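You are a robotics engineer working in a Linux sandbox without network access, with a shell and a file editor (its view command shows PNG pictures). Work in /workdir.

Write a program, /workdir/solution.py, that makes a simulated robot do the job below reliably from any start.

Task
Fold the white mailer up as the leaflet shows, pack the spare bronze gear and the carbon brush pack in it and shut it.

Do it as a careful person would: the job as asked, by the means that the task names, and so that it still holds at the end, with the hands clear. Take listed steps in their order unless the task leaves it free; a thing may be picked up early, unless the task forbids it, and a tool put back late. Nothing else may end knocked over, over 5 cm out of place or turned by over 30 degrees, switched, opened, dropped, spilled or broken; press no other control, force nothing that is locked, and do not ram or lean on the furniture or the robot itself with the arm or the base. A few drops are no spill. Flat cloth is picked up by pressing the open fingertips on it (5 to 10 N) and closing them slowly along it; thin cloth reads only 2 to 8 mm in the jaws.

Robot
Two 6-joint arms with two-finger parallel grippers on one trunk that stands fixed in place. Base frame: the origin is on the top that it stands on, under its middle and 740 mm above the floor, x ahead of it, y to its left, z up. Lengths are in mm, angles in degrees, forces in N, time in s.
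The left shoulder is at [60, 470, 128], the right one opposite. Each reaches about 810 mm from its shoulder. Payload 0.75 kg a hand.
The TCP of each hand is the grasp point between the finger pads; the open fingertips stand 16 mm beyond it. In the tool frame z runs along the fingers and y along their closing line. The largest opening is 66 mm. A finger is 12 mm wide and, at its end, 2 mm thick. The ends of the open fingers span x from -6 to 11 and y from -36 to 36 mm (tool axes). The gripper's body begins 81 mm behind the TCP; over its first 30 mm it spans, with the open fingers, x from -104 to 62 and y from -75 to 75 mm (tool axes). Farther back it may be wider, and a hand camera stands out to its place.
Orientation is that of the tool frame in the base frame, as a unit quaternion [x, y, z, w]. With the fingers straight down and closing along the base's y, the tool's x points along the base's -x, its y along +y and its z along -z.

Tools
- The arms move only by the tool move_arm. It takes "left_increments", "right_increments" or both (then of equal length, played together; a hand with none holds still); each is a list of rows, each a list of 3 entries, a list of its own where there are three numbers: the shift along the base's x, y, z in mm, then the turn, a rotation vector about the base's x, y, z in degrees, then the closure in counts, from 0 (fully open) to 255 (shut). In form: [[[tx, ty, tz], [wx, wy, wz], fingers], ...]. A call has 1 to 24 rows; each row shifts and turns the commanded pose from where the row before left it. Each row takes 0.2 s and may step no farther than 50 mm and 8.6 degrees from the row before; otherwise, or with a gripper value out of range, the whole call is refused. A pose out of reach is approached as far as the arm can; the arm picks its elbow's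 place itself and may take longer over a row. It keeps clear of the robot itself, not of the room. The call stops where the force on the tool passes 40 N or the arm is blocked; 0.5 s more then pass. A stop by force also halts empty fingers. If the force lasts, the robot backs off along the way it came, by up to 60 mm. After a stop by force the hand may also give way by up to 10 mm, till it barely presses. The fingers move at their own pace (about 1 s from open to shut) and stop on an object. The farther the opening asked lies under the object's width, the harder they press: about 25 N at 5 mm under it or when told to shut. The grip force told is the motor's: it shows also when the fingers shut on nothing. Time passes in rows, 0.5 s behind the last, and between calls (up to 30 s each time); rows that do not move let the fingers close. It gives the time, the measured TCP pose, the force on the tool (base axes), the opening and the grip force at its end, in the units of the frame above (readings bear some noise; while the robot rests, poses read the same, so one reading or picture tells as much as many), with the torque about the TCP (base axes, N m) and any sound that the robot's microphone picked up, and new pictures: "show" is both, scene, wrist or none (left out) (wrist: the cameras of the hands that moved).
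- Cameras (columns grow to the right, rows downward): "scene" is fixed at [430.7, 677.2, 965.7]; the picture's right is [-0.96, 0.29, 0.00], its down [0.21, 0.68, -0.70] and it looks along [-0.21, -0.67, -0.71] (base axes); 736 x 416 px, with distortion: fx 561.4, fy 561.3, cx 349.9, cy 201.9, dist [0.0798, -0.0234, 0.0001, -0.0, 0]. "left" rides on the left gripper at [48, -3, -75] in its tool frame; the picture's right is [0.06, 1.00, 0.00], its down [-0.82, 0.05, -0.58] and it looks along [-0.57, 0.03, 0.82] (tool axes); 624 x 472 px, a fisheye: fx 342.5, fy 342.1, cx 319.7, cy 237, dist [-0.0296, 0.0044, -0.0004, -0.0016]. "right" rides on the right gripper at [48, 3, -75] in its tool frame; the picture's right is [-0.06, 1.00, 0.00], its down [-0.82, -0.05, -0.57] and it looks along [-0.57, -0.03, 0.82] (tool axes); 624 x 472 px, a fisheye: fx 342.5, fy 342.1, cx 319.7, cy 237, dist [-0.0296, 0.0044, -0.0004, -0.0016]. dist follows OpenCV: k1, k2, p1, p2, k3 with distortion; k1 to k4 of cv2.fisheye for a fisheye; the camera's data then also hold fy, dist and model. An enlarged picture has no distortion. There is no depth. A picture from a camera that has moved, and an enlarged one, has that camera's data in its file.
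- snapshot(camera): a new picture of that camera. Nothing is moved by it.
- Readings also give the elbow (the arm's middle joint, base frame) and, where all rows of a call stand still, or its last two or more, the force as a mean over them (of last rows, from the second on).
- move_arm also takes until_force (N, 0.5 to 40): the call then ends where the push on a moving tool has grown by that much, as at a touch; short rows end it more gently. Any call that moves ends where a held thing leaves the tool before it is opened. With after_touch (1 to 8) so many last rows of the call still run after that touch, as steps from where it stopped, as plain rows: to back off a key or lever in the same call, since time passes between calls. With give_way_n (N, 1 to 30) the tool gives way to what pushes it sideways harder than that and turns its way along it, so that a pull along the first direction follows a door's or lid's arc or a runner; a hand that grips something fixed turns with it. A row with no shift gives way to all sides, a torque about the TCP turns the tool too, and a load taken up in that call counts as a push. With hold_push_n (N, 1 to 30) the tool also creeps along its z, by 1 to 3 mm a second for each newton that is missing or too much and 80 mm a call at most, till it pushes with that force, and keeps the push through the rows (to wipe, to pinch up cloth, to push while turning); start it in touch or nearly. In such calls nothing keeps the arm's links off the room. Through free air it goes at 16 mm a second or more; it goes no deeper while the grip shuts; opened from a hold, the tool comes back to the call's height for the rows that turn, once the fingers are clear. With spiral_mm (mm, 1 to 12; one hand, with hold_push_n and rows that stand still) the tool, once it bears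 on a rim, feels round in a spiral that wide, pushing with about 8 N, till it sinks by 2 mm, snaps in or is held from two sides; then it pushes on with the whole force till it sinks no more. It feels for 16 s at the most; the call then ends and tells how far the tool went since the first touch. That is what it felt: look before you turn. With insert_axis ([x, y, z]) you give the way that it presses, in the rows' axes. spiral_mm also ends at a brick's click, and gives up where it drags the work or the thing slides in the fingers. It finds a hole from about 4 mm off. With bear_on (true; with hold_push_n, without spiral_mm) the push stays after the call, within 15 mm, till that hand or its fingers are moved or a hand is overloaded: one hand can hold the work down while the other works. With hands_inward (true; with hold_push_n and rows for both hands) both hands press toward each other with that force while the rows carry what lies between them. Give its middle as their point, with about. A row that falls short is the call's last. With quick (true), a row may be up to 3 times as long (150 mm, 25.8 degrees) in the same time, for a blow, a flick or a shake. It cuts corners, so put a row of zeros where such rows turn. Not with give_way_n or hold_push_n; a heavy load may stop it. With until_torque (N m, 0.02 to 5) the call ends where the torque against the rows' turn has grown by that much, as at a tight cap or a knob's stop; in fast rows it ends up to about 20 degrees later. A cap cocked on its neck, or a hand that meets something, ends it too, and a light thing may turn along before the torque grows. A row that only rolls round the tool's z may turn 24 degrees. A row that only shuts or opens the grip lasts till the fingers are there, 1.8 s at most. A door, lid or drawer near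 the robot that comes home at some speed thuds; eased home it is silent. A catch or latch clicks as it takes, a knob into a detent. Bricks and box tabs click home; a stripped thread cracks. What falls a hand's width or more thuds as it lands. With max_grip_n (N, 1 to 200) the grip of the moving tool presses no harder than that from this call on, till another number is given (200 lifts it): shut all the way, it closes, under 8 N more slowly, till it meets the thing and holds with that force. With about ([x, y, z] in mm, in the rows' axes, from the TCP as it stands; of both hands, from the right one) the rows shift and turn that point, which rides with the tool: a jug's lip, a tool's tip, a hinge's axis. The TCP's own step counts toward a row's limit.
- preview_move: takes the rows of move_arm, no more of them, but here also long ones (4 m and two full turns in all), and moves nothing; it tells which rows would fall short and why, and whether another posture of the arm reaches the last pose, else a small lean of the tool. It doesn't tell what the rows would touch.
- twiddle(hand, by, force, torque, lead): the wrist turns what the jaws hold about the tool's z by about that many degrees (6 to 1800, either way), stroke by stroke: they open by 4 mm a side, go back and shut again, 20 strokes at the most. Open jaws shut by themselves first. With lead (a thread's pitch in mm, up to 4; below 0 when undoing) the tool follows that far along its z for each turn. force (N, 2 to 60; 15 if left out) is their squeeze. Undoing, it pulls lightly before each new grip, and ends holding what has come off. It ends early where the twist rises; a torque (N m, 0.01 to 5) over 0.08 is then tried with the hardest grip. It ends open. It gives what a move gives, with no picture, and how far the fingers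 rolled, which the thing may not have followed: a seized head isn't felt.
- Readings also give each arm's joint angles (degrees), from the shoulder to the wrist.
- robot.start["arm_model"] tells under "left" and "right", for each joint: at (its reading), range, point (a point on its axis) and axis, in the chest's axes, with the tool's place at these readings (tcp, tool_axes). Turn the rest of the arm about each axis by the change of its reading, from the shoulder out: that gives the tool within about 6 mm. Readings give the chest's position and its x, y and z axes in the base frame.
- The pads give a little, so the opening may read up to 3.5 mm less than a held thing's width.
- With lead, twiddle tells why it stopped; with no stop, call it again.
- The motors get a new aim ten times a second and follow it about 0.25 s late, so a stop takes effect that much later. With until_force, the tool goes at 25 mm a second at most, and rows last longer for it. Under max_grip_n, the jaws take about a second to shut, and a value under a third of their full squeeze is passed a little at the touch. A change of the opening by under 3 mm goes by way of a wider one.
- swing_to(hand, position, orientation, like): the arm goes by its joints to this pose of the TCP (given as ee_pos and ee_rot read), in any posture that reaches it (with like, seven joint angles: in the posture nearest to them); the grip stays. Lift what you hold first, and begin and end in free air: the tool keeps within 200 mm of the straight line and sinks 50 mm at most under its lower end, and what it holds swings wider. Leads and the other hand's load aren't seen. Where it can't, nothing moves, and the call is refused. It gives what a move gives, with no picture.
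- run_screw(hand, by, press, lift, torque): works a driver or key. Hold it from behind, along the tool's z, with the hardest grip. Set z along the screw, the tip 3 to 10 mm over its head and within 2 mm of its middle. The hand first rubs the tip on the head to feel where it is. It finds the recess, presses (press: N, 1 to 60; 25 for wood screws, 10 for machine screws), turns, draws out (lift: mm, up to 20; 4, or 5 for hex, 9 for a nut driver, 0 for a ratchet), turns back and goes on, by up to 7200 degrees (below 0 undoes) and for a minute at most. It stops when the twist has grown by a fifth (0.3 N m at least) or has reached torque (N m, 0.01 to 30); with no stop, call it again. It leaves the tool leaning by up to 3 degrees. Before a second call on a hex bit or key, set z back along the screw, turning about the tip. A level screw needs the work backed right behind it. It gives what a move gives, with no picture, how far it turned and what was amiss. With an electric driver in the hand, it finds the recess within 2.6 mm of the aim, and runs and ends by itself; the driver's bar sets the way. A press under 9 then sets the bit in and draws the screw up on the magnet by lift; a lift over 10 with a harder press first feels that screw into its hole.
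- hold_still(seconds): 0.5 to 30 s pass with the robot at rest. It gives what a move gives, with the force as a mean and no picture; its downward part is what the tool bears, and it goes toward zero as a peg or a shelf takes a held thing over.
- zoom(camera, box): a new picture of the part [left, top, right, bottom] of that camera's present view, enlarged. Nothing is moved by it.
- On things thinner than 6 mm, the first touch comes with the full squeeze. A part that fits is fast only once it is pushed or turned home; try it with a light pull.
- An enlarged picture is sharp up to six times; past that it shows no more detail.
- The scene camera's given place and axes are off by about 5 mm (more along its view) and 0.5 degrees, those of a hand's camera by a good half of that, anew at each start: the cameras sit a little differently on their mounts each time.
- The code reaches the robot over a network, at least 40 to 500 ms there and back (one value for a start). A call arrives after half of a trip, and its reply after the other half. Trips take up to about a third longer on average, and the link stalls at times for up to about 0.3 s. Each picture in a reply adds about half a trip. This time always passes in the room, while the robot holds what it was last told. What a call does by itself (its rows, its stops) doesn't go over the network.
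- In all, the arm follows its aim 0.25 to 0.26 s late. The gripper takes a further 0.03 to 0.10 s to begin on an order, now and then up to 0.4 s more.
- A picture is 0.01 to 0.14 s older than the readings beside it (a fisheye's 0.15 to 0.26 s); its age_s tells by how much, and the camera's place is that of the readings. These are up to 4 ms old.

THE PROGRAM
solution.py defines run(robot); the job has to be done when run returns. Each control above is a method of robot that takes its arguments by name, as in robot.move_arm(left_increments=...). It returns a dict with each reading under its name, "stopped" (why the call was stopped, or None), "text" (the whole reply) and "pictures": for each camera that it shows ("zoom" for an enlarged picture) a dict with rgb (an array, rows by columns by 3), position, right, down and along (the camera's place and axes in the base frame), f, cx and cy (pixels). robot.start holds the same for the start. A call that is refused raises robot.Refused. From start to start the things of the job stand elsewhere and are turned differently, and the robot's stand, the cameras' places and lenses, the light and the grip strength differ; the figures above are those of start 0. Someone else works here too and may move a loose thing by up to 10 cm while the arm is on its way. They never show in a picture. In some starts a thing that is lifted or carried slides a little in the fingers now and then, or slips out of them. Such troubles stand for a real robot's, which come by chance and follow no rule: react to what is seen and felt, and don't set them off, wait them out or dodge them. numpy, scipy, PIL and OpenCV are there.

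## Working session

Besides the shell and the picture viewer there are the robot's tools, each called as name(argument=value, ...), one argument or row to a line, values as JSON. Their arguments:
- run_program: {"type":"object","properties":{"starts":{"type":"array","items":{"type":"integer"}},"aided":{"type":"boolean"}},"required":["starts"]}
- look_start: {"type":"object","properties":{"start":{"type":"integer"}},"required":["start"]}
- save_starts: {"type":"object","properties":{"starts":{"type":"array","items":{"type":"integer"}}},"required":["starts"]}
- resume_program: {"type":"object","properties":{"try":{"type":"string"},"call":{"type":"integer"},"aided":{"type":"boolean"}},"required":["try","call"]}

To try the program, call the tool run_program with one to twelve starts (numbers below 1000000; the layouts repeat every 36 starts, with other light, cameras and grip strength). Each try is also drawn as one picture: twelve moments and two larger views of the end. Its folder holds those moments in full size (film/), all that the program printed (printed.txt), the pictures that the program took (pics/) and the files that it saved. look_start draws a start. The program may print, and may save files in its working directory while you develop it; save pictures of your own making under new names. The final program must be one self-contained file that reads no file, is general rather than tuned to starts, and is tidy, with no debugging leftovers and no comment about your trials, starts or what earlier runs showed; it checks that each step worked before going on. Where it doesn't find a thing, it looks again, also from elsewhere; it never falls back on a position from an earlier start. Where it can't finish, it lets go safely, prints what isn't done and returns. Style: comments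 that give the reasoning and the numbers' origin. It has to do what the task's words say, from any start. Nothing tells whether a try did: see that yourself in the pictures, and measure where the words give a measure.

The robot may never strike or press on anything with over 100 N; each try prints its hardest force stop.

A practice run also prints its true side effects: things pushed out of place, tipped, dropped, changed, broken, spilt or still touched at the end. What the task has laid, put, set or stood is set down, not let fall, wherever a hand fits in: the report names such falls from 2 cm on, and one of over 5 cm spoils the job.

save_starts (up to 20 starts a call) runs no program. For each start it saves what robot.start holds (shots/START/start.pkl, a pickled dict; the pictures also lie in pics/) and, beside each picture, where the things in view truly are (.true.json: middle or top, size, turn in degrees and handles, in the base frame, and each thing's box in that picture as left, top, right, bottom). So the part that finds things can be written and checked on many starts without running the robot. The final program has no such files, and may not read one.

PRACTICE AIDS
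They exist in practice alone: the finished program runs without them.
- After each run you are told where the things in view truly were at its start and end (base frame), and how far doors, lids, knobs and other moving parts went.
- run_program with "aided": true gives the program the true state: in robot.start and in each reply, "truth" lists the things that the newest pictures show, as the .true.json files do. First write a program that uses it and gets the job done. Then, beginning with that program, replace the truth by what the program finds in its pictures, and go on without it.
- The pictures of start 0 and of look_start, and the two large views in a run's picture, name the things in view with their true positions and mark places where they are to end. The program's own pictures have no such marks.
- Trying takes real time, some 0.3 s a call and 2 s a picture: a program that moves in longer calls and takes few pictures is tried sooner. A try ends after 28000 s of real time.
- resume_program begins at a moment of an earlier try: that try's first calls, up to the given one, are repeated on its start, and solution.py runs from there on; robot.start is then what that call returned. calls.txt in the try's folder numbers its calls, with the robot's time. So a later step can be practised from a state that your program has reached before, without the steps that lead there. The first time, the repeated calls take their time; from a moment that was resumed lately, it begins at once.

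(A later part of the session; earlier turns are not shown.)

run_program(
  starts=[181,182,184,186,187,189,194,196,200,204,206,215],
  aided=true,
)

```text
start 181: the program ran to its end; ended at 736 s after 387 calls; force stops 1, the hardest at 43 N; side effects: none; picture: runs/083_start181/film.png
truly, at the start (base frame, mm): white mailer middle [179.0, 40.0, 2.0], turned 121.0 degrees; spare bronze gear middle [158.0, -294.0, 8.0], turned -13.0 degrees; white mailer inside top [176.0, 38.0, 3.0], turned 121.0 degrees; carbon brush pack middle [75.0, -135.0, 12.0], turned 38.0 degrees; white mailer left front ear middle [297.0, -7.0, 2.0], turned to -0.0 degrees (shut 90.0, open 0.0); white mailer front wall middle [246.0, 81.0, 2.0], turned to -0.0 degrees (shut 90.0, open 0.0); white mailer left outer wall middle [237.0, -56.0, 2.0], turned to 0.0 degrees (shut 90.0, open 0.0); white mailer left wall top middle [254.0, -84.0, 2.0], turned to 0.0 degrees (shut 90.0, open 0.0); white mailer left inner wall middle [270.0, -111.0, 2.0], turned to 0.0 degrees (shut 90.0, open 0.0); white mailer right front ear middle [192.0, 167.0, 2.0], turned to -0.0 degrees (shut 90.0, open 0.0); white mailer left back ear middle [166.0, -86.0, 2.0], turned to 0.0 degrees (shut 90.0, open 0.0); white mailer back wall middle [112.0, 0.0, 2.0], turned to -0.0 degrees (shut 90.0, open 0.0); white mailer right outer wall middle [121.0, 137.0, 2.0], turned to -0.0 degrees (shut 90.0, open 0.0); white mailer right wall top middle [104.0, 164.0, 2.0], turned to -0.0 degrees (shut 90.0, open 0.0); white mailer left lid wing middle [95.0, -119.0, 2.0], turned to -0.0 degrees (shut 90.0, open 0.0); white mailer right back ear middle [61.0, 88.0, 2.0], turned to 0.0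 degrees (shut 90.0, open 0.0)
truly, at the end (base frame, mm): white mailer middle [227.0, 7.0, 1.0], turned 90.0 degrees; spare bronze gear middle [229.0, 34.0, 11.0], turned -79.0 degrees; white mailer inside top [223.0, 7.0, 3.0], turned 90.0 degrees; carbon brush pack middle [230.0, -21.0, 11.0], turned 0.0 degrees; white mailer left lid wing middle [200.0, -61.0, 107.0], turned to 102.7 degrees (shut 90.0, open 0.0); white mailer right lid wing middle [200.0, 74.0, 107.0], turned to 103.6 degrees (shut 90.0, open 0.0); white mailer right wall top middle [228.0, 87.0, 60.0], turned to 81.5 degrees (shut 90.0, open 0.0); white mailer left wall top middle [227.0, -74.0, 59.0], turned to 94.6 degrees (shut 90.0, open 0.0); white mailer left outer wall middle [227.0, -77.0, 31.0], turned to 89.5 degrees (shut 90.0, open 0.0); white mailer right outer wall middle [228.0, 90.0, 31.0], turned to 89.6 degrees (shut 90.0, open 0.0); white mailer right front ear middle [257.0, 87.0, 30.0], turned to 89.4 degrees (shut 90.0, open 0.0); white mailer left front ear middle [257.0, -74.0, 30.0], turned to 89.4 degrees (shut 90.0, open 0.0); white mailer right inner wall middle [228.0, 83.0, 32.0], turned to 97.8 degrees (shut 90.0, open 0.0); white mailer left inner wall middle [227.0, -70.0, 31.0], turned to 84.7 degrees (shut 90.0, open 0.0); white mailer tuck flap middle [203.0, 7.0, 165.0], turned to 64.9 degrees (shut 90.0, open 0.0); white mailer lid middle [180.0, 7.0, 107.0], turned to -0.4 degrees (shut 90.0, open 0.0)
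truly, parts that move: white mailer left front ear turns from 90 (shut) to 0 (open) degrees: -0 at the start, -22.1 to 172 on the way, 89.4 at the end; white mailer front wall turns from 90 (shut) to 0 (open) degrees: -0 at the start, -0 to 145.7 on the way, 86.1 at the end; white mailer left outer wall turns from 90 (shut) to 0 (open) degrees: 0 at the start, -0.1 to 90.5 on the way, 89.5 at the end; white mailer left wall top turns from 90 (shut) to 0 (open) degrees: 0 at the start, -0.1 to 113.1 on the way, 94.6 at the end; white mailer left inner wall turns from 90 (shut) to 0 (open) degrees: 0 at the start, -34.7 to 109.4 on the way, 84.7 at the end; white mailer right front ear turns from 90 (shut) to 0 (open) degrees: -0 at the start, -24.8 to 172 on the way, 89.4 at the end; white mailer left back ear turns from 90 (shut) to 0 (open) degrees: 0 at the start, -14.5 to 166.1 on the way, 89.4 at the end; white mailer back wall turns from 90 (shut) to 0 (open) degrees: -0 at the start, -0 to 145 on the way, 90.8 at the end
the gear: stopped in row 10 (right hand): the held thing left the tool; the commanded pose is now the measured one
the wings: stopped in row 10 (right hand): the force on the tool passed its limit at 43 N (the readings are from after the stop); the commanded pose is now the measured one
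Stopped: the wings has not worked. Not done: shut the lid

start 182: the program ran to its end; ended at 862 s after 389 calls; force stops 0; side effects: none; picture: runs/083_start182/film.png
truly, at the start (base frame, mm): white mailer middle [201.0, 163.0, 2.0], turned 60.0 degrees; spare bronze gear middle [39.0, -128.0, 8.0], turned 49.0 degrees; white mailer inside top [197.0, 165.0, 3.0], turned 60.0 degrees; carbon brush pack middle [169.0, -112.0, 9.0], turned 91.0 degrees; white mailer left front ear middle [217.0, 37.0, 2.0], turned to -0.0 degrees (shut 90.0, open 0.0); white mailer front wall middle [268.0, 124.0, 2.0], turned to 0.0 degrees (shut 90.0, open 0.0); white mailer left outer wall middle [145.0, 65.0, 2.0], turned to -0.0 degrees (shut 90.0, open 0.0); white mailer left wall top middle [129.0, 37.0, 2.0], turned to -0.0 degrees (shut 90.0, open 0.0); white mailer left inner wall middle [113.0, 10.0, 2.0], turned to -0.0 degrees (shut 90.0, open 0.0); white mailer right front ear middle [318.0, 212.0, 2.0], turned to -0.0 degrees (shut 90.0, open 0.0); white mailer right outer wall middle [257.0, 260.0, 2.0], turned to -0.0 degrees (shut 90.0, open 0.0); white mailer right wall top middle [273.0, 288.0, 2.0], turned to -0.0 degrees (shut 90.0, open 0.0); white mailer right inner wall middle [289.0, 315.0, 2.0], turned to -0.0 degrees (shut 90.0, open 0.0); white mailer left back ear middle [84.0, 113.0, 2.0], turned to 0.0 degrees (shut 90.0, open 0.0); white mailer right back ear middle [185.0, 288.0, 2.0], turned to 0.0 degrees (shut 90.0, open 0.0); white mailer back wall middle [133.0, 202.0, 2.0], turned to -0.0 degrees (shut 90.0, open 0.0)
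truly, at the end (base frame, mm): white mailer middle [233.0, 9.0, 2.0], turned 91.0 degrees; white mailer right wall top middle [232.0, 89.0, 59.0], turned to 95.0 degrees (shut 90.0, open 0.0); white mailer left wall top middle [235.0, -71.0, 59.0], turned to 94.9 degrees (shut 90.0, open 0.0); white mailer right outer wall middle [232.0, 92.0, 31.0], turned to 89.5 degrees (shut 90.0, open 0.0); white mailer right inner wall middle [232.0, 85.0, 31.0], turned to 84.2 degrees (shut 90.0, open 0.0); white mailer right lid wing middle [231.0, 79.0, 36.0], turned to 95.7 degrees (shut 90.0, open 0.0); white mailer left outer wall middle [235.0, -75.0, 31.0], turned to 89.5 degrees (shut 90.0, open 0.0); white mailer left inner wall middle [235.0, -67.0, 31.0], turned to 84.4 degrees (shut 90.0, open 0.0); white mailer left lid wing middle [234.0, -58.0, 37.0], turned to 103.0 degrees (shut 90.0, open 0.0); white mailer lid middle [233.0, 9.0, 57.0], turned to 91.4 degrees (shut 90.0, open 0.0); white mailer tuck flap middle [280.0, 10.0, 30.0], turned to 88.1 degrees (shut 90.0, open 0.0); white mailer back wall middle [185.0, 8.0, 31.0], turned to 91.3 degrees (shut 90.0, open 0.0); white mailer front wall middle [285.0, 10.0, 30.0], turned to 85.0 degrees (shut 90.0, open 0.0)
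truly, parts that move: white mailer left front ear turns from 90 (shut) to 0 (open) degrees: -0 at the start, -22.5 to 172 on the way, 89.4 at the end; white mailer front wall turns from 90 (shut) to 0 (open) degrees: 0 at the start, -0.1 to 146 on the way, 85 at the end; white mailer left outer wall turns from 90 (shut) to 0 (open) degrees: -0 at the start, -0.1 to 90.4 on the way, 89.5 at the end; white mailer left wall top turns from 90 (shut) to 0 (open) degrees: -0 at the start, -0.3 to 121.4 on the way, 94.9 at the end; white mailer left inner wall turns from 90 (shut) to 0 (open) degrees: -0 at the start, -37.9 to 99.5 on the way, 84.4 at the end; white mailer right front ear turns from 90 (shut) to 0 (open) degrees: -0 at the start, -26.1 to 172 on the way, 89.4 at the end; white mailer right outer wall turns from 90 (shut) to 0 (open) degrees: -0 at the start, -0.2 to 89.6 on the way, 89.5 at the end; white mailer right wall top turns from 90 (shut) to 0 (open) degrees: -0 at the start, -0.5 to 115 on the way, 95 at the end
The mailer is folded, packed and shut.

start 184: the program ran to its end; ended at 700 s after 372 calls; force stops 0; side effects: none; picture: runs/083_start184/film.png
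truly, at the start (base frame, mm): white mailer middle [271.0, 137.0, 2.0], turned 95.0 degrees; spare bronze gear middle [151.0, -163.0, 8.0], turned -1.0 degrees; white mailer inside top [267.0, 137.0, 3.0], turned 95.0 degrees; carbon brush pack middle [109.0, -278.0, 9.0], turned -34.0 degrees; white mailer front wall middle [348.0, 144.0, 2.0], turned to 0.0 degrees (shut 90.0, open 0.0); white mailer left front ear middle [355.0, 43.0, 2.0], turned to -0.0 degrees (shut 90.0, open 0.0); white mailer left outer wall middle [280.0, 25.0, 2.0], turned to -0.0 degrees (shut 90.0, open 0.0); white mailer right front ear middle [339.0, 244.0, 2.0], turned to -0.0 degrees (shut 90.0, open 0.0); white mailer left wall top middle [282.0, -7.0, 2.0], turned to -0.0 degrees (shut 90.0, open 0.0); white mailer back wall middle [193.0, 131.0, 2.0], turned to -0.0 degrees (shut 90.0, open 0.0); white mailer right outer wall middle [262.0, 250.0, 2.0], turned to -0.0 degrees (shut 90.0, open 0.0); white mailer left back ear middle [203.0, 31.0, 2.0], turned to 0.0 degrees (shut 90.0, open 0.0); white mailer left inner wall middle [285.0, -38.0, 2.0], turned to -0.0 degrees (shut 90.0, open 0.0); white mailer right wall top middle [259.0, 282.0, 2.0], turned to -0.0 degrees (shut 90.0, open 0.0); white mailer right back ear middle [187.0, 232.0, 2.0], turned to 0.0 degrees (shut 90.0, open 0.0); white mailer right inner wall middle [257.0, 313.0, 2.0], turned to -0.0 degrees (shut 90.0, open 0.0)
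truly, at the end (base frame, mm): white mailer right wall top middle [231.0, 83.0, 59.0], turned to 94.9 degrees (shut 90.0, open 0.0); white mailer left wall top middle [228.0, -77.0, 59.0], turned to 94.7 degrees (shut 90.0, open 0.0); white mailer right outer wall middle [231.0, 87.0, 31.0], turned to 89.5 degrees (shut 90.0, open 0.0); white mailer right front ear middle [261.0, 83.0, 31.0], turned to 89.4 degrees (shut 90.0, open 0.0); white mailer right lid wing middle [229.0, 74.0, 36.0], turned to 93.1 degrees (shut 90.0, open 0.0); white mailer right inner wall middle [230.0, 80.0, 31.0], turned to 84.4 degrees (shut 90.0, open 0.0); white mailer left outer wall middle [227.0, -80.0, 31.0], turned to 89.5 degrees (shut 90.0, open 0.0); white mailer left front ear middle [258.0, -78.0, 31.0], turned to 89.4 degrees (shut 90.0, open 0.0); white mailer left inner wall middle [228.0, -73.0, 31.0], turned to 84.6 degrees (shut 90.0, open 0.0); white mailer left lid wing middle [226.0, -64.0, 37.0], turned to 103.1 degrees (shut 90.0, open 0.0); white mailer lid middle [229.0, 3.0, 57.0], turned to 91.3 degrees (shut 90.0, open 0.0); white mailer back wall middle [181.0, 4.0, 31.0], turned to 91.3 degrees (shut 90.0, open 0.0); white mailer tuck flap middle [276.0, 2.0, 30.0], turned to 88.1 degrees (shut 90.0, open 0.0); white mailer front wall middle [280.0, 2.0, 30.0], turned to 85.0 degrees (shut 90.0, open 0.0)
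truly, parts that move: white mailer front wall turns from 90 (shut) to 0 (open) degrees: 0 at the start, 0 to 145.2 on the way, 85 at the end; white mailer left front ear turns from 90 (shut) to 0 (open) degrees: -0 at the start, -21.3 to 172 on the way, 89.4 at the end; white mailer left outer wall turns from 90 (shut) to 0 (open) degrees: -0 at the start, -0.1 to 90.4 on the way, 89.5 at the end; white mailer right front ear turns from 90 (shut) to 0 (open) degrees: -0 at the start, -21.3 to 172 on the way, 89.4 at the end; white mailer left wall top turns from 90 (shut) to 0 (open) degrees: -0 at the start, -0.1 to 119.3 on the way, 94.7 at the end; white mailer back wall turns from 90 (shut) to 0 (open) degrees: -0 at the start, -0 to 145.1 on the way, 91.3 at the end; white mailer right outer wall turns from 90 (shut) to 0 (open) degrees: -0 at the start, -0.6 to 89.8 on the way, 89.5 at the end; white mailer left back ear turns from 90 (shut) to 0 (open) degrees: 0 at the start, -14.8 to 168.4 on the way, 89.4 at the end
The mailer is folded, packed and shut.

start 186: the program ran to its end; ended at 864 s after 381 calls; force stops 0; side effects: none; picture: runs/083_start186/film.png
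truly, at the start (base frame, mm): white mailer middle [184.0, 131.0, 2.0], turned 114.0 degrees; spare bronze gear middle [139.0, -175.0, 8.0], turned -70.0 degrees; white mailer inside top [180.0, 130.0, 3.0], turned 114.0 degrees; carbon brush pack middle [9.0, -127.0, 9.0], turned -4.0 degrees; white mailer left inner wall middle [256.0, -30.0, 2.0], turned to -0.0 degrees (shut 90.0, open 0.0); white mailer left wall top middle [243.0, -1.0, 2.0], turned to -0.0 degrees (shut 90.0, open 0.0); white mailer left outer wall middle [230.0, 29.0, 2.0], turned to -0.0 degrees (shut 90.0, open 0.0); white mailer left front ear middle [295.0, 70.0, 2.0], turned to -0.0 degrees (shut 90.0, open 0.0); white mailer front wall middle [255.0, 163.0, 2.0], turned to 0.0 degrees (shut 90.0, open 0.0); white mailer right front ear middle [213.0, 255.0, 2.0], turned to -0.0 degrees (shut 90.0, open 0.0); white mailer left back ear middle [155.0, 8.0, 2.0], turned to 0.0 degrees (shut 90.0, open 0.0); white mailer right outer wall middle [138.0, 234.0, 2.0], turned to -0.0 degrees (shut 90.0, open 0.0); white mailer left lid wing middle [81.0, -16.0, 2.0], turned to 0.0 degrees (shut 90.0, open 0.0); white mailer right wall top middle [125.0, 264.0, 2.0], turned to -0.0 degrees (shut 90.0, open 0.0); white mailer back wall middle [112.0, 100.0, 2.0], turned to -0.0 degrees (shut 90.0, open 0.0); white mailer right inner wall middle [112.0, 292.0, 2.0], turned to -0.0 degrees (shut 90.0, open 0.0)
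truly, at the end (base frame, mm): white mailer right wall top middle [226.0, 90.0, 59.0], turned to 94.9 degrees (shut 90.0, open 0.0); white mailer left wall top middle [223.0, -71.0, 59.0], turned to 94.7 degrees (shut 90.0, open 0.0); white mailer right outer wall middle [226.0, 93.0, 31.0], turned to 89.5 degrees (shut 90.0, open 0.0); white mailer right front ear middle [256.0, 89.0, 31.0], turned to 89.4 degrees (shut 90.0, open 0.0); white mailer right inner wall middle [226.0, 86.0, 31.0], turned to 84.3 degrees (shut 90.0, open 0.0); white mailer right lid wing middle [224.0, 79.0, 36.0], turned to 96.4 degrees (shut 90.0, open 0.0); white mailer left outer wall middle [223.0, -74.0, 31.0], turned to 89.5 degrees (shut 90.0, open 0.0); white mailer left inner wall middle [223.0, -67.0, 31.0], turned to 84.6 degrees (shut 90.0, open 0.0); white mailer left lid wing middle [222.0, -58.0, 37.0], turned to 103.1 degrees (shut 90.0, open 0.0); white mailer lid middle [224.0, 9.0, 57.0], turned to 91.3 degrees (shut 90.0, open 0.0); white mailer back wall middle [176.0, 10.0, 31.0], turned to 91.3 degrees (shut 90.0, open 0.0); white mailer tuck flap middle [271.0, 9.0, 30.0], turned to 88.1 degrees (shut 90.0, open 0.0); white mailer front wall middle [276.0, 9.0, 30.0], turned to 85.0 degrees (shut 90.0, open 0.0)
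truly, parts that move: white mailer left inner wall turns from 90 (shut) to 0 (open) degrees: -0 at the start, -44.1 to 105.1 on the way, 84.6 at the end; white mailer left wall top turns from 90 (shut) to 0 (open) degrees: -0 at the start, -0.2 to 120.9 on the way, 94.7 at the end; white mailer left outer wall turns from 90 (shut) to 0 (open) degrees: -0 at the start, -0.1 to 90.5 on the way, 89.5 at the end; white mailer left front ear turns from 90 (shut) to 0 (open) degrees: -0 at the start, -20.6 to 172 on the way, 89.4 at the end; white mailer front wall turns from 90 (shut) to 0 (open) degrees: 0 at the start, -0.1 to 145.2 on the way, 85 at the end; white mailer right front ear turns from 90 (shut) to 0 (open) degrees: -0 at the start, -26.5 to 172 on the way, 89.4 at the end; white mailer left back ear turns from 90 (shut) to 0 (open) degrees: 0 at the start, -15.4 to 164.1 on the way, 89.4 at the end; white mailer right outer wall turns from 90 (shut) to 0 (open) degrees: -0 at the start, -2.6 to 90.4 on the way, 89.5 at the end
The mailer is folded, packed and shut.

start 187: the program ran to its end; ended at 752 s after 381 calls; force stops 0; side effects: none; picture: runs/083_start187/film.png
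truly, at the start (base frame, mm): white mailer middle [178.0, 26.0, 2.0], turned 103.0 degrees; spare bronze gear middle [100.0, -226.0, 8.0], turned 54.0 degrees; white mailer inside top [174.0, 25.0, 3.0], turned 103.0 degrees; white mailer left front ear middle [276.0, -55.0, 2.0], turned to -0.0 degrees (shut 90.0, open 0.0); white mailer front wall middle [254.0, 44.0, 2.0], turned to 0.0 degrees (shut 90.0, open 0.0); white mailer left outer wall middle [204.0, -84.0, 2.0], turned to -0.0 degrees (shut 90.0, open 0.0); white mailer left wall top middle [211.0, -115.0, 2.0], turned to -0.0 degrees (shut 90.0, open 0.0); white mailer left inner wall middle [218.0, -146.0, 2.0], turned to -0.0 degrees (shut 90.0, open 0.0); white mailer right front ear middle [230.0, 142.0, 2.0], turned to -0.0 degrees (shut 90.0, open 0.0); white mailer left back ear middle [127.0, -90.0, 2.0], turned to 0.0 degrees (shut 90.0, open 0.0); white mailer back wall middle [102.0, 8.0, 2.0], turned to -0.0 degrees (shut 90.0, open 0.0); white mailer right outer wall middle [153.0, 135.0, 2.0], turned to -0.0 degrees (shut 90.0, open 0.0); white mailer right wall top middle [145.0, 167.0, 2.0], turned to -0.0 degrees (shut 90.0, open 0.0); white mailer right back ear middle [81.0, 107.0, 2.0], turned to 0.0 degrees (shut 90.0, open 0.0); white mailer right inner wall middle [138.0, 198.0, 2.0], turned to -0.0 degrees (shut 90.0, open 0.0); white mailer left lid wing middle [49.0, -100.0, 2.0], turned to 0.0 degrees (shut 90.0, open 0.0)
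truly, at the end (base frame, mm): white mailer middle [225.0, 9.0, 1.0], turned 87.0 degrees; white mailer right wall top middle [229.0, 89.0, 59.0], turned to 94.7 degrees (shut 90.0, open 0.0); white mailer left wall top middle [220.0, -71.0, 59.0], turned to 94.5 degrees (shut 90.0, open 0.0); white mailer right outer wall middle [230.0, 93.0, 31.0], turned to 89.5 degrees (shut 90.0, open 0.0); white mailer right lid wing middle [228.0, 79.0, 36.0], turned to 95.1 degrees (shut 90.0, open 0.0); white mailer right inner wall middle [229.0, 86.0, 31.0], turned to 84.5 degrees (shut 90.0, open 0.0); white mailer right front ear middle [260.0, 87.0, 31.0], turned to 89.4 degrees (shut 90.0, open 0.0); white mailer left outer wall middle [220.0, -74.0, 31.0], turned to 89.5 degrees (shut 90.0, open 0.0); white mailer left front ear middle [250.0, -73.0, 31.0], turned to 89.4 degrees (shut 90.0, open 0.0); white mailer left inner wall middle [220.0, -67.0, 31.0], turned to 84.8 degrees (shut 90.0, open 0.0); white mailer left lid wing middle [219.0, -58.0, 37.0], turned to 103.2 degrees (shut 90.0, open 0.0); white mailer lid middle [224.0, 9.0, 57.0], turned to 91.4 degrees (shut 90.0, open 0.0); white mailer back wall middle [176.0, 12.0, 31.0], turned to 91.3 degrees (shut 90.0, open 0.0); white mailer tuck flap middle [271.0, 7.0, 29.0], turned to 88.0 degrees (shut 90.0, open 0.0); white mailer front wall middle [276.0, 6.0, 30.0], turned to 84.9 degrees (shut 90.0, open 0.0)
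truly, parts that move: white mailer left front ear turns from 90 (shut) to 0 (open) degrees: -0 at the start, -22.2 to 172 on the way, 89.4 at the end; white mailer front wall turns from 90 (shut) to 0 (open) degrees: 0 at the start, 0 to 145.5 on the way, 84.9 at the end; white mailer left outer wall turns from 90 (shut) to 0 (open) degrees: -0 at the start, -0.2 to 90.5 on the way, 89.5 at the end; white mailer left wall top turns from 90 (shut) to 0 (open) degrees: -0 at the start, -0.1 to 115.6 on the way, 94.5 at the end; white mailer left inner wall turns from 90 (shut) to 0 (open) degrees: -0 at the start, -38.1 to 111.6 on the way, 84.8 at the end; white mailer right front ear turns from 90 (shut) to 0 (open) degrees: -0 at the start, -22.2 to 172 on the way, 89.4 at the end; white mailer left back ear turns from 90 (shut) to 0 (open) degrees: 0 at the start, -13.6 to 168.2 on the way, 89.4 at the end; white mailer back wall turns from 90 (shut) to 0 (open) degrees: -0 at the start, -0 to 144.6 on the way, 91.3 at the end
The mailer is folded, packed and shut.

start 189: the program ran to its end; ended at 809 s after 376 calls; force stops 0; side effects: none; picture: runs/083_start189/film.png
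truly, at the start (base frame, mm): white mailer middle [265.0, 104.0, 2.0], turned 69.0 degrees; spare bronze gear middle [68.0, -198.0, 8.0], turned 114.0 degrees; white mailer inside top [261.0, 105.0, 3.0], turned 69.0 degrees; carbon brush pack middle [339.0, -214.0, 9.0], turned 145.0 degrees; white mailer front wall middle [338.0, 76.0, 2.0], turned to 0.0 degrees (shut 90.0, open 0.0); white mailer left front ear middle [301.0, -18.0, 2.0], turned to -0.0 degrees (shut 90.0, open 0.0); white mailer right front ear middle [373.0, 171.0, 2.0], turned to -0.0 degrees (shut 90.0, open 0.0); white mailer left outer wall middle [225.0, -1.0, 2.0], turned to -0.0 degrees (shut 90.0, open 0.0); white mailer right outer wall middle [305.0, 209.0, 2.0], turned to -0.0 degrees (shut 90.0, open 0.0); white mailer left inner wall middle [203.0, -61.0, 2.0], turned to -0.0 degrees (shut 90.0, open 0.0); white mailer back wall middle [192.0, 132.0, 2.0], turned to -0.0 degrees (shut 90.0, open 0.0); white mailer left wall top middle [214.0, -32.0, 2.0], turned to -0.0 degrees (shut 90.0, open 0.0); white mailer right wall top middle [316.0, 239.0, 2.0], turned to -0.0 degrees (shut 90.0, open 0.0); white mailer left back ear middle [158.0, 36.0, 2.0], turned to 0.0 degrees (shut 90.0, open 0.0); white mailer right back ear middle [229.0, 226.0, 2.0], turned to 0.0 degrees (shut 90.0, open 0.0); white mailer right inner wall middle [328.0, 269.0, 2.0], turned to -0.0 degrees (shut 90.0, open 0.0)
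truly, at the end (base frame, mm): white mailer middle [220.0, -1.0, 1.0], turned 88.0 degrees; white mailer left wall top middle [216.0, -81.0, 59.0], turned to 94.8 degrees (shut 90.0, open 0.0); white mailer right wall top middle [223.0, 79.0, 59.0], turned to 91.5 degrees (shut 90.0, open 0.0); white mailer left outer wall middle [216.0, -84.0, 31.0], turned to 89.5 degrees (shut 90.0, open 0.0); white mailer right outer wall middle [223.0, 83.0, 31.0], turned to 89.5 degrees (shut 90.0, open 0.0); white mailer left front ear middle [245.0, -82.0, 30.0], turned to 89.4 degrees (shut 90.0, open 0.0); white mailer left inner wall middle [216.0, -77.0, 31.0], turned to 84.5 degrees (shut 90.0, open 0.0); white mailer right inner wall middle [223.0, 76.0, 31.0], turned to 87.8 degrees (shut 90.0, open 0.0); white mailer left lid wing middle [216.0, -68.0, 37.0], turned to 103.2 degrees (shut 90.0, open 0.0); white mailer right lid wing middle [221.0, 67.0, 37.0], turned to 101.4 degrees (shut 90.0, open 0.0); white mailer lid middle [219.0, -1.0, 57.0], turned to 91.4 degrees (shut 90.0, open 0.0); white mailer tuck flap middle [266.0, -3.0, 30.0], turned to 88.1 degrees (shut 90.0, open 0.0); white mailer front wall middle [270.0, -3.0, 30.0], turned to 87.6 degrees (shut 90.0, open 0.0); white mailer back wall middle [171.0, 1.0, 31.0], turned to 91.3 degrees (shut 90.0, open 0.0); leaflet middle [-172.0, 110.0, 133.0], turned 87.0 degrees
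truly, parts that move: white mailer front wall turns from 90 (shut) to 0 (open) degrees: 0 at the start, 0 to 145.6 on the way, 87.6 at the end; white mailer left front ear turns from 90 (shut) to 0 (open) degrees: -0 at the start, -22 to 172 on the way, 89.4 at the end; white mailer right front ear turns from 90 (shut) to 0 (open) degrees: -0 at the start, -24.4 to 172 on the way, 89.4 at the end; white mailer left outer wall turns from 90 (shut) to 0 (open) degrees: -0 at the start, -0.1 to 90.4 on the way, 89.5 at the end; white mailer right outer wall turns from 90 (shut) to 0 (open) degrees: -0 at the start, -0.5 to 90.4 on the way, 89.5 at the end; white mailer left inner wall turns from 90 (shut) to 0 (open) degrees: -0 at the start, -49.9 to 104.6 on the way, 84.5 at the end; white mailer back wall turns from 90 (shut) to 0 (open) degrees: -0 at the start, -0 to 145.8 on the way, 91.3 at the end; white mailer left wall top turns from 90 (shut) to 0 (open) degrees: -0 at the start, -0.2 to 128.9 on the way, 94.8 at the end
The mailer is folded, packed and shut.

start 194: the program ran to its end; ended at 730 s after 362 calls; force stops 0; side effects: none; picture: runs/083_start194/film.png
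truly, at the start (base frame, mm): white mailer middle [162.0, 7.0, 2.0], turned 62.0 degrees; spare bronze gear middle [83.0, -320.0, 8.0], turned -109.0 degrees; white mailer inside top [158.0, 9.0, 3.0], turned 62.0 degrees; carbon brush pack middle [230.0, -427.0, 9.0], turned -132.0 degrees; white mailer right inner wall middle [244.0, 163.0, 2.0], turned to -0.0 degrees (shut 90.0, open 0.0)
truly, at the end (base frame, mm): white mailer middle [228.0, 22.0, 1.0], turned 94.0 degrees; spare bronze gear middle [233.0, 49.0, 11.0], turned 169.0 degrees; white mailer right wall top middle [222.0, 102.0, 59.0], turned to 91.0 degrees (shut 90.0, open 0.0); white mailer right outer wall middle [222.0, 106.0, 31.0], turned to 89.5 degrees (shut 90.0, open 0.0); white mailer right front ear middle [253.0, 104.0, 31.0], turned to 89.5 degrees (shut 90.0, open 0.0); white mailer right inner wall middle [223.0, 98.0, 31.0], turned to 88.3 degrees (shut 90.0, open 0.0); white mailer right lid wing middle [222.0, 91.0, 36.0], turned to 96.9 degrees (shut 90.0, open 0.0); white mailer left wall top middle [233.0, -58.0, 61.0], turned to 72.6 degrees (shut 90.0, open 0.0); white mailer left outer wall middle [234.0, -61.0, 31.0], turned to 89.4 degrees (shut 90.0, open 0.0); white mailer left inner wall middle [233.0, -52.0, 34.0], turned to 101.0 degrees (shut 90.0, open 0.0); white mailer left lid wing middle [231.0, -45.0, 37.0], turned to 103.0 degrees (shut 90.0, open 0.0); white mailer lid middle [228.0, 22.0, 57.0], turned to 91.4 degrees (shut 90.0, open 0.0); white mailer tuck flap middle [274.0, 25.0, 29.0], turned to 88.0 degrees (shut 90.0, open 0.0); white mailer front wall middle [280.0, 26.0, 30.0], turned to 83.5 degrees (shut 90.0, open 0.0); white mailer back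 wall middle [180.0, 19.0, 31.0], turned to 91.3 degrees (shut 90.0, open 0.0)
truly, parts that move: white mailer right inner wall turns from 90 (shut) to 0 (open) degrees: -0 at the start, -41.9 to 100.8 on the way, 88.3 at the end; white mailer right wall top turns from 90 (shut) to 0 (open) degrees: -0 at the start, -0.3 to 121 on the way, 91 at the end; white mailer right back ear turns from 90 (shut) to 0 (open) degrees: 0 at the start, -14.1 to 166.2 on the way, 89.4 at the end; white mailer right outer wall turns from 90 (shut) to 0 (open) degrees: -0 at the start, -0.1 to 90.4 on the way, 89.5 at the end; white mailer left front ear turns from 90 (shut) to 0 (open) degrees: -0 at the start, -22.6 to 172 on the way, 89.3 at the end; white mailer right lid wing turns from 90 (shut) to 0 (open) degrees: 0 at the start, 0 to 172 on the way, 96.9 at the end; white mailer left inner wall turns from 90 (shut) to 0 (open) degrees: -0 at the start, -45.9 to 111.2 on the way, 101 at the end; white mailer left wall top turns from 90 (shut) to 0 (open) degrees: -0 at the start, -0.2 to 128.1 on the way, 72.6 at the end
The mailer is folded, packed and shut.

start 196: the program ran to its end; ended at 887 s after 399 calls; force stops 1, the hardest at 40 N; side effects: spares box on the floor; spares wheel on the floor; picture: runs/083_start196/film.png
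truly, at the start (base frame, mm): white mailer middle [189.0, 172.0, 2.0], turned 128.0 degrees; spare bronze gear middle [22.0, -104.0, 8.0], turned -8.0 degrees; white mailer inside top [186.0, 170.0, 3.0], turned 128.0 degrees; carbon brush pack middle [236.0, -234.0, 9.0], turned -130.0 degrees; white mailer left inner wall middle [297.0, 33.0, 2.0], turned to -0.0 degrees (shut 90.0, open 0.0); white mailer left wall top middle [278.0, 58.0, 2.0], turned to -0.0 degrees (shut 90.0, open 0.0); white mailer left outer wall middle [258.0, 83.0, 2.0], turned to -0.0 degrees (shut 90.0, open 0.0); white mailer left back ear middle [191.0, 45.0, 2.0], turned to 0.0 degrees (shut 90.0, open 0.0); white mailer left front ear middle [312.0, 139.0, 2.0], turned to -0.0 degrees (shut 90.0, open 0.0); white mailer front wall middle [251.0, 220.0, 2.0], turned to 0.0 degrees (shut 90.0, open 0.0); white mailer left lid wing middle [124.0, 4.0, 2.0], turned to 0.0 degrees (shut 90.0, open 0.0); white mailer right front ear middle [188.0, 299.0, 2.0], turned to -0.0 degrees (shut 90.0, open 0.0); white mailer back wall middle [127.0, 124.0, 2.0], turned to -0.0 degrees (shut 90.0, open 0.0); white mailer lid middle [67.0, 78.0, 2.0], turned to -0.0 degrees (shut 90.0, open 0.0); white mailer right outer wall middle [120.0, 261.0, 2.0], turned to -0.0 degrees (shut 90.0, open 0.0); white mailer right wall top middle [101.0, 287.0, 2.0], turned to -0.0 degrees (shut 90.0, open 0.0)
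truly, at the end (base frame, mm): white mailer middle [428.0, -164.0, -684.0], turned -64.0 degrees; spare bronze gear middle [537.0, 66.0, -732.0], turned -173.0 degrees; white mailer inside top [430.0, -163.0, -688.0], turned -64.0 degrees; carbon brush pack middle [549.0, -115.0, -728.0], turned -65.0 degrees
truly, parts that move: white mailer left inner wall turns from 90 (shut) to 0 (open) degrees: -0 at the start, -42.4 to 109.8 on the way, 66 at the end; white mailer left wall top turns from 90 (shut) to 0 (open) degrees: -0 at the start, -0.2 to 126.1 on the way, 52.3 at the end; white mailer left outer wall turns from 90 (shut) to 0 (open) degrees: -0 at the start, -0.1 to 90.2 on the way, 53 at the end; white mailer left back ear turns from 90 (shut) to 0 (open) degrees: 0 at the start, -16.6 to 171.8 on the way, 88.7 at the end; white mailer left front ear turns from 90 (shut) to 0 (open) degrees: -0 at the start, -21.1 to 172 on the way, 89.3 at the end; white mailer front wall turns from 90 (shut) to 0 (open) degrees: 0 at the start, -0.2 to 145.2 on the way, 84.1 at the end; white mailer left lid wing turns from 90 (shut) to 0 (open) degrees: 0 at the start, -41.6 to 172 on the way, 103.5 at the end; white mailer right front ear turns from 90 (shut) to 0 (open) degrees: -0 at the start, -21.1 to 172 on the way, 89.6 at the end
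the lid: stopped in row 12 (right hand): the force on the tool passed its limit at 40 N (the readings are from after the stop); the commanded pose is now the measured one
the lid: the right hand cannot reach [347.  21.  76.]
Stopped: the mailer is not to be seen. Not done: shut the lid

start 200: the program ran to its end; ended at 711 s after 384 calls; force stops 0; side effects: none; picture: runs/083_start200/film.png
truly, at the start (base frame, mm): white mailer middle [188.0, 96.0, 2.0], turned 69.0 degrees; spare bronze gear middle [117.0, -208.0, 8.0], turned -133.0 degrees; white mailer inside top [184.0, 97.0, 3.0], turned 69.0 degrees; carbon brush pack middle [-2.0, -127.0, 9.0], turned -162.0 degrees; white mailer right front ear middle [296.0, 162.0, 2.0], turned to -0.0 degrees (shut 90.0, open 0.0); white mailer front wall middle [260.0, 67.0, 2.0], turned to 0.0 degrees (shut 90.0, open 0.0); white mailer right outer wall middle [229.0, 200.0, 2.0], turned to -0.0 degrees (shut 90.0, open 0.0); white mailer right wall top middle [241.0, 230.0, 2.0], turned to -0.0 degrees (shut 90.0, open 0.0); white mailer right inner wall middle [252.0, 260.0, 2.0], turned to -0.0 degrees (shut 90.0, open 0.0); white mailer left front ear middle [222.0, -27.0, 2.0], turned to -0.0 degrees (shut 90.0, open 0.0); white mailer right back ear middle [153.0, 218.0, 2.0], turned to 0.0 degrees (shut 90.0, open 0.0); white mailer back wall middle [115.0, 124.0, 2.0], turned to -0.0 degrees (shut 90.0, open 0.0); white mailer left inner wall middle [124.0, -69.0, 2.0], turned to -0.0 degrees (shut 90.0, open 0.0); white mailer left wall top middle [135.0, -39.0, 2.0], turned to -0.0 degrees (shut 90.0, open 0.0); white mailer left outer wall middle [147.0, -9.0, 2.0],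 turned to -0.0 degrees (shut 90.0, open 0.0); white mailer left back ear middle [80.0, 29.0, 2.0], turned to 0.0 degrees (shut 90.0, open 0.0)
truly, at the end (base frame, mm): white mailer middle [202.0, -7.0, 1.0], turned 89.0 degrees; spare bronze gear middle [205.0, 19.0, 11.0], turned 155.0 degrees; white mailer inside top [198.0, -7.0, 3.0], turned 89.0 degrees; carbon brush pack middle [208.0, -36.0, 11.0], turned -179.0 degrees; white mailer left lid wing middle [168.0, -74.0, 108.0], turned to 103.1 degrees (shut 90.0, open 0.0); white mailer right lid wing middle [169.0, 61.0, 108.0], turned to 103.6 degrees (shut 90.0, open 0.0); white mailer left wall top middle [201.0, -87.0, 59.0], turned to 94.6 degrees (shut 90.0, open 0.0); white mailer right wall top middle [203.0, 73.0, 60.0], turned to 80.9 degrees (shut 90.0, open 0.0); white mailer left front ear middle [231.0, -87.0, 31.0], turned to 89.4 degrees (shut 90.0, open 0.0); white mailer left outer wall middle [201.0, -90.0, 31.0], turned to 89.5 degrees (shut 90.0, open 0.0); white mailer left inner wall middle [201.0, -83.0, 31.0], turned to 84.7 degrees (shut 90.0, open 0.0); white mailer right outer wall middle [203.0, 77.0, 31.0], turned to 89.5 degrees (shut 90.0, open 0.0); white mailer right front ear middle [233.0, 73.0, 31.0], turned to 89.4 degrees (shut 90.0, open 0.0); white mailer right inner wall middle [203.0, 70.0, 32.0], turned to 98.3 degrees (shut 90.0, open 0.0); white mailer right back ear middle [174.0, 74.0, 30.0], turned to 89.4 degrees (shut 90.0, open 0.0); white mailer tuck flap middle [168.0, -6.0, 166.0], turned to 63.9 degrees (shut 90.0, open 0.0)
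truly, parts that move: white mailer right front ear turns from 90 (shut) to 0 (open) degrees: -0 at the start, -22.8 to 172 on the way, 89.4 at the end; white mailer front wall turns from 90 (shut) to 0 (open) degrees: 0 at the start, -2 to 146 on the way, 84.9 at the end; white mailer right outer wall turns from 90 (shut) to 0 (open) degrees: -0 at the start, -2.8 to 90.3 on the way, 89.5 at the end; white mailer right wall top turns from 90 (shut) to 0 (open) degrees: -0 at the start, -0.6 to 112.8 on the way, 80.9 at the end; white mailer right inner wall turns from 90 (shut) to 0 (open) degrees: -0 at the start, -30.8 to 99.7 on the way, 98.3 at the end; white mailer left front ear turns from 90 (shut) to 0 (open) degrees: -0 at the start, -22.8 to 172 on the way, 89.4 at the end; white mailer right back ear turns from 90 (shut) to 0 (open) degrees: 0 at the start, -16 to 163.2 on the way, 89.4 at the end; white mailer back wall turns from 90 (shut) to 0 (open) degrees: -0 at the start, -0 to 145.7 on the way, 87.6 at the end
the wings: the tuck flap is not between the fingers
Stopped: the wings has not worked. Not done: shut the lid

start 204: the program ran to its end; ended at 680 s after 350 calls; force stops 0; side effects: none; picture: runs/083_start204/film.png
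truly, at the start (base frame, mm): white mailer middle [292.0, -15.0, 2.0], turned 83.0 degrees; spare bronze gear middle [156.0, -242.0, 8.0], turned 40.0 degrees; white mailer inside top [288.0, -14.0, 3.0], turned 83.0 degrees; carbon brush pack middle [166.0, -330.0, 9.0], turned 93.0 degrees; white mailer left inner wall middle [270.0, -190.0, 2.0], turned to -0.0 degrees (shut 90.0, open 0.0); white mailer left wall top middle [274.0, -158.0, 2.0], turned to -0.0 degrees (shut 90.0, open 0.0); white mailer left front ear middle [356.0, -124.0, 2.0], turned to -0.0 degrees (shut 90.0, open 0.0); white mailer left outer wall middle [278.0, -126.0, 2.0], turned to -0.0 degrees (shut 90.0, open 0.0); white mailer left back ear middle [204.0, -106.0, 2.0], turned to 0.0 degrees (shut 90.0, open 0.0); white mailer right inner wall middle [313.0, 160.0, 2.0], turned to -0.0 degrees (shut 90.0, open 0.0); white mailer front wall middle [369.0, -24.0, 2.0], turned to 0.0 degrees (shut 90.0, open 0.0); white mailer left lid wing middle [127.0, -88.0, 2.0], turned to 0.0 degrees (shut 90.0, open 0.0); white mailer right wall top middle [310.0, 129.0, 2.0], turned to -0.0 degrees (shut 90.0, open 0.0); white mailer back wall middle [214.0, -5.0, 2.0], turned to -0.0 degrees (shut 90.0, open 0.0); white mailer right outer wall middle [306.0, 97.0, 2.0], turned to -0.0 degrees (shut 90.0, open 0.0)
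truly, at the end (base frame, mm): white mailer middle [215.0, 5.0, 1.0], turned 91.0 degrees; white mailer right wall top middle [215.0, 86.0, 60.0], turned to 84.8 degrees (shut 90.0, open 0.0); white mailer left wall top middle [216.0, -75.0, 59.0], turned to 94.5 degrees (shut 90.0, open 0.0); white mailer right outer wall middle [215.0, 89.0, 31.0], turned to 89.5 degrees (shut 90.0, open 0.0); white mailer right front ear middle [245.0, 86.0, 31.0], turned to 89.4 degrees (shut 90.0, open 0.0); white mailer right inner wall middle [215.0, 82.0, 32.0], turned to 94.4 degrees (shut 90.0, open 0.0); white mailer right lid wing middle [213.0, 76.0, 36.0], turned to 93.8 degrees (shut 90.0, open 0.0); white mailer left outer wall middle [216.0, -78.0, 31.0], turned to 89.5 degrees (shut 90.0, open 0.0); white mailer left inner wall middle [216.0, -71.0, 31.0], turned to 84.8 degrees (shut 90.0, open 0.0); white mailer left lid wing middle [215.0, -62.0, 37.0], turned to 103.0 degrees (shut 90.0, open 0.0); white mailer lid middle [215.0, 5.0, 57.0], turned to 91.4 degrees (shut 90.0, open 0.0); white mailer tuck flap middle [262.0, 6.0, 30.0], turned to 88.0 degrees (shut 90.0, open 0.0); white mailer front wall middle [267.0, 6.0, 30.0], turned to 84.9 degrees (shut 90.0, open 0.0); white mailer back wall middle [167.0, 5.0, 31.0], turned to 91.3 degrees (shut 90.0, open 0.0)
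truly, parts that move: white mailer left inner wall turns from 90 (shut) to 0 (open) degrees: -0 at the start, -18.6 to 99.2 on the way, 84.8 at the end; white mailer left wall top turns from 90 (shut) to 0 (open) degrees: -0 at the start, -0.2 to 103.3 on the way, 94.5 at the end; white mailer left front ear turns from 90 (shut) to 0 (open) degrees: -0 at the start, -21.4 to 172 on the way, 89.4 at the end; white mailer left outer wall turns from 90 (shut) to 0 (open) degrees: -0 at the start, -0.1 to 90.5 on the way, 89.5 at the end; white mailer left back ear turns from 90 (shut) to 0 (open) degrees: 0 at the start, -16.6 to 168.8 on the way, 89.4 at the end; white mailer right inner wall turns from 90 (shut) to 0 (open) degrees: -0 at the start, -32.7 to 99 on the way, 94.4 at the end; white mailer front wall turns from 90 (shut) to 0 (open) degrees: 0 at the start, 0 to 145.4 on the way, 84.9 at the end; white mailer left lid wing turns from 90 (shut) to 0 (open) degrees: 0 at the start, -42.2 to 172 on the way, 103 at the end
The mailer is folded, packed and shut.

start 206: the program ran to its end; ended at 731 s after 386 calls; force stops 1, the hardest at 40 N; side effects: none; picture: runs/083_start206/film.png
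truly, at the start (base frame, mm): white mailer middle [191.0, 117.0, 2.0], turned 55.0 degrees; spare bronze gear middle [15.0, -146.0, 8.0], turned -125.0 degrees; white mailer inside top [188.0, 119.0, 3.0], turned 55.0 degrees; carbon brush pack middle [217.0, -126.0, 9.0], turned -134.0 degrees; white mailer right front ear middle [312.0, 157.0, 2.0], turned to -0.0 degrees (shut 90.0, open 0.0); white mailer left front ear middle [197.0, -10.0, 2.0], turned to -0.0 degrees (shut 90.0, open 0.0); white mailer right outer wall middle [255.0, 210.0, 2.0], turned to -0.0 degrees (shut 90.0, open 0.0); white mailer right wall top middle [274.0, 236.0, 2.0], turned to -0.0 degrees (shut 90.0, open 0.0); white mailer front wall middle [255.0, 73.0, 2.0], turned to 0.0 degrees (shut 90.0, open 0.0); white mailer right inner wall middle [292.0, 262.0, 2.0], turned to -0.0 degrees (shut 90.0, open 0.0); white mailer right back ear middle [186.0, 244.0, 2.0], turned to 0.0 degrees (shut 90.0, open 0.0); white mailer back wall middle [127.0, 162.0, 2.0], turned to -0.0 degrees (shut 90.0, open 0.0); white mailer left outer wall middle [128.0, 25.0, 2.0], turned to -0.0 degrees (shut 90.0, open 0.0); white mailer left wall top middle [109.0, -2.0, 2.0], turned to -0.0 degrees (shut 90.0, open 0.0); white mailer left inner wall middle [91.0, -28.0, 2.0], turned to -0.0 degrees (shut 90.0, open 0.0); white mailer right lid wing middle [117.0, 281.0, 2.0], turned to 0.0 degrees (shut 90.0, open 0.0)
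truly, at the end (base frame, mm): white mailer middle [244.0, 28.0, 1.0], turned 88.0 degrees; spare bronze gear middle [254.0, 53.0, 11.0], turned -179.0 degrees; white mailer inside top [240.0, 28.0, 3.0], turned 88.0 degrees; carbon brush pack middle [250.0, 0.0, 11.0], turned 177.0 degrees; white mailer left inner wall middle [240.0, -77.0, 67.0], turned to 75.3 degrees (shut 90.0, open 0.0); white mailer right lid wing middle [187.0, 123.0, 106.0], turned to 1.4 degrees (shut 90.0, open 0.0); white mailer left lid wing middle [181.0, -63.0, 106.0], turned to 3.9 degrees (shut 90.0, open 0.0); white mailer left wall top middle [240.0, -98.0, 46.0], turned to 19.0 degrees (shut 90.0, open 0.0); white mailer right wall top middle [248.0, 108.0, 60.0], turned to 76.4 degrees (shut 90.0, open 0.0); white mailer right front ear middle [289.0, 106.0, 35.0], turned to 89.6 degrees (shut 90.0, open 0.0); white mailer left outer wall middle [240.0, -76.0, 22.0], turned to 45.5 degrees (shut 90.0, open 0.0); white mailer left front ear middle [282.0, -54.0, 35.0], turned to 87.8 degrees (shut 90.0, open 0.0); white mailer right outer wall middle [248.0, 111.0, 31.0], turned to 89.5 degrees (shut 90.0, open 0.0); white mailer right inner wall middle [247.0, 104.0, 33.0], turned to 102.7 degrees (shut 90.0, open 0.0); white mailer right back ear middle [215.0, 109.0, 32.0], turned to 89.3 degrees (shut 90.0, open 0.0); white mailer left back ear middle [209.0, -52.0, 32.0], turned to 86.1 degrees (shut 90.0, open 0.0)
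truly, parts that move: white mailer right front ear turns from 90 (shut) to 0 (open) degrees: -0 at the start, -29.2 to 172 on the way, 89.6 at the end; white mailer left front ear turns from 90 (shut) to 0 (open) degrees: -0 at the start, -29.2 to 172 on the way, 87.8 at the end; white mailer right outer wall turns from 90 (shut) to 0 (open) degrees: -0 at the start, -0.6 to 90.9 on the way, 89.5 at the end; white mailer right wall top turns from 90 (shut) to 0 (open) degrees: -0 at the start, -0.5 to 117.6 on the way, 76.4 at the end; white mailer front wall turns from 90 (shut) to 0 (open) degrees: 0 at the start, -0.1 to 148.1 on the way, 65.4 at the end; white mailer right inner wall turns from 90 (shut) to 0 (open) degrees: -0 at the start, -36.4 to 107.8 on the way, 102.7 at the end; white mailer right back ear turns from 90 (shut) to 0 (open) degrees: 0 at the start, -15.6 to 164.4 on the way, 89.3 at the end; white mailer back wall turns from 90 (shut) to 0 (open) degrees: -0 at the start, -0 to 145.6 on the way, 81.1 at the end
the right side wall: stopped in row 3 (right hand): the force on the tool passed its limit at 40 N (the readings are from after the stop); the commanded pose is now the measured one
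the wings: a wing is not between the fingers
the wings: the tuck flap is not between the fingers
Stopped: the wings has not worked. Not done: shut the lid

start 215: the program ran to its end; ended at 477 s after 237 calls; force stops 1, the hardest at 42 N; side effects: none; picture: runs/083_start215/film.png
truly, at the start (base frame, mm): white mailer middle [144.0, 60.0, 2.0], turned 122.0 degrees; spare bronze gear middle [57.0, -269.0, 8.0], turned -99.0 degrees; white mailer inside top [141.0, 58.0, 3.0], turned 122.0 degrees; carbon brush pack middle [139.0, -362.0, 9.0], turned -165.0 degrees; white mailer left front ear middle [262.0, 14.0, 2.0], turned to -0.0 degrees (shut 90.0, open 0.0); white mailer left outer wall middle [203.0, -36.0, 2.0], turned to -0.0 degrees (shut 90.0, open 0.0); white mailer left wall top middle [220.0, -63.0, 2.0], turned to -0.0 degrees (shut 90.0, open 0.0); white mailer left inner wall middle [237.0, -90.0, 2.0], turned to -0.0 degrees (shut 90.0, open 0.0); white mailer front wall middle [210.0, 101.0, 2.0], turned to 0.0 degrees (shut 90.0, open 0.0); white mailer left back ear middle [132.0, -67.0, 2.0], turned to 0.0 degrees (shut 90.0, open 0.0); white mailer back wall middle [78.0, 18.0, 2.0], turned to -0.0 degrees (shut 90.0, open 0.0); white mailer right front ear middle [156.0, 186.0, 2.0], turned to -0.0 degrees (shut 90.0, open 0.0); white mailer left lid wing middle [62.0, -101.0, 2.0], turned to 0.0 degrees (shut 90.0, open 0.0); white mailer right outer wall middle [85.0, 155.0, 2.0], turned to -0.0 degrees (shut 90.0, open 0.0); white mailer lid middle [13.0, -22.0, 2.0], turned to -0.0 degrees (shut 90.0, open 0.0); white mailer right back ear middle [26.0, 105.0, 2.0], turned to 0.0 degrees (shut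 90.0, open 0.0)
truly, at the end (base frame, mm): white mailer middle [227.0, 37.0, 2.0], turned 91.0 degrees; spare bronze gear middle [57.0, -269.0, 8.0], turned -99.0 degrees; white mailer inside top [223.0, 37.0, 3.0], turned 91.0 degrees; white mailer left wall top middle [229.0, -83.0, 50.0], turned to 32.0 degrees (shut 90.0, open 0.0); white mailer left lid wing middle [160.0, -58.0, 105.0], turned to -4.0 degrees (shut 90.0, open 0.0); white mailer left inner wall middle [229.0, -58.0, 66.0], turned to 70.4 degrees (shut 90.0, open 0.0); white mailer right lid wing middle [159.0, 128.0, 105.0], turned to 0.2 degrees (shut 90.0, open 0.0); white mailer right inner wall middle [224.0, 213.0, 4.0], turned to 0.3 degrees (shut 90.0, open 0.0); white mailer left outer wall middle [229.0, -65.0, 24.0], turned to 51.4 degrees (shut 90.0, open 0.0); white mailer right front ear middle [261.0, 122.0, 33.0], turned to 76.7 degrees (shut 90.0, open 0.0); white mailer right wall top middle [225.0, 181.0, 3.0], turned to 0.7 degrees (shut 90.0, open 0.0); white mailer left front ear middle [263.0, -43.0, 33.0], turned to 88.4 degrees (shut 90.0, open 0.0); white mailer left back ear middle [196.0, -46.0, 32.0], turned to 84.8 degrees (shut 90.0, open 0.0); white mailer right back ear middle [193.0, 119.0, 32.0], turned to 80.8 degrees (shut 90.0, open 0.0); white mailer right outer wall middle [226.0, 149.0, 2.0], turned to 0.9 degrees (shut 90.0, open 0.0); white mailer tuck flap middle [147.0, 35.0, 177.0], turned to 0.2 degrees (shut 90.0, open 0.0)
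truly, parts that move: white mailer left front ear turns from 90 (shut) to 0 (open) degrees: -0 at the start, -24.7 to 172 on the way, 88.4 at the end; white mailer left outer wall turns from 90 (shut) to 0 (open) degrees: -0 at the start, -0.4 to 90.4 on the way, 51.4 at the end; white mailer left wall top turns from 90 (shut) to 0 (open) degrees: -0 at the start, -0.2 to 110.2 on the way, 32 at the end; white mailer left inner wall turns from 90 (shut) to 0 (open) degrees: -0 at the start, -20.3 to 126.1 on the way, 70.4 at the end; white mailer front wall turns from 90 (shut) to 0 (open) degrees: 0 at the start, 0 to 146.8 on the way, 76.9 at the end; white mailer left back ear turns from 90 (shut) to 0 (open) degrees: 0 at the start, -16.6 to 166.4 on the way, 84.8 at the end; white mailer back wall turns from 90 (shut) to 0 (open) degrees: -0 at the start, -0 to 145.7 on the way, 80.4 at the end; white mailer right front ear turns from 90 (shut) to 0 (open) degrees: -0 at the start, -24.7 to 172 on the way, 76.7 at the end
the right side wall: stopped in row 3 (right hand): the force on the tool passed its limit at 42 N (the readings are from after the stop); the commanded pose is now the measured one
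Stopped: the right side wall has not worked. Not done: roll the side walls over; pack the gear and the brush pack; shut the lid
```

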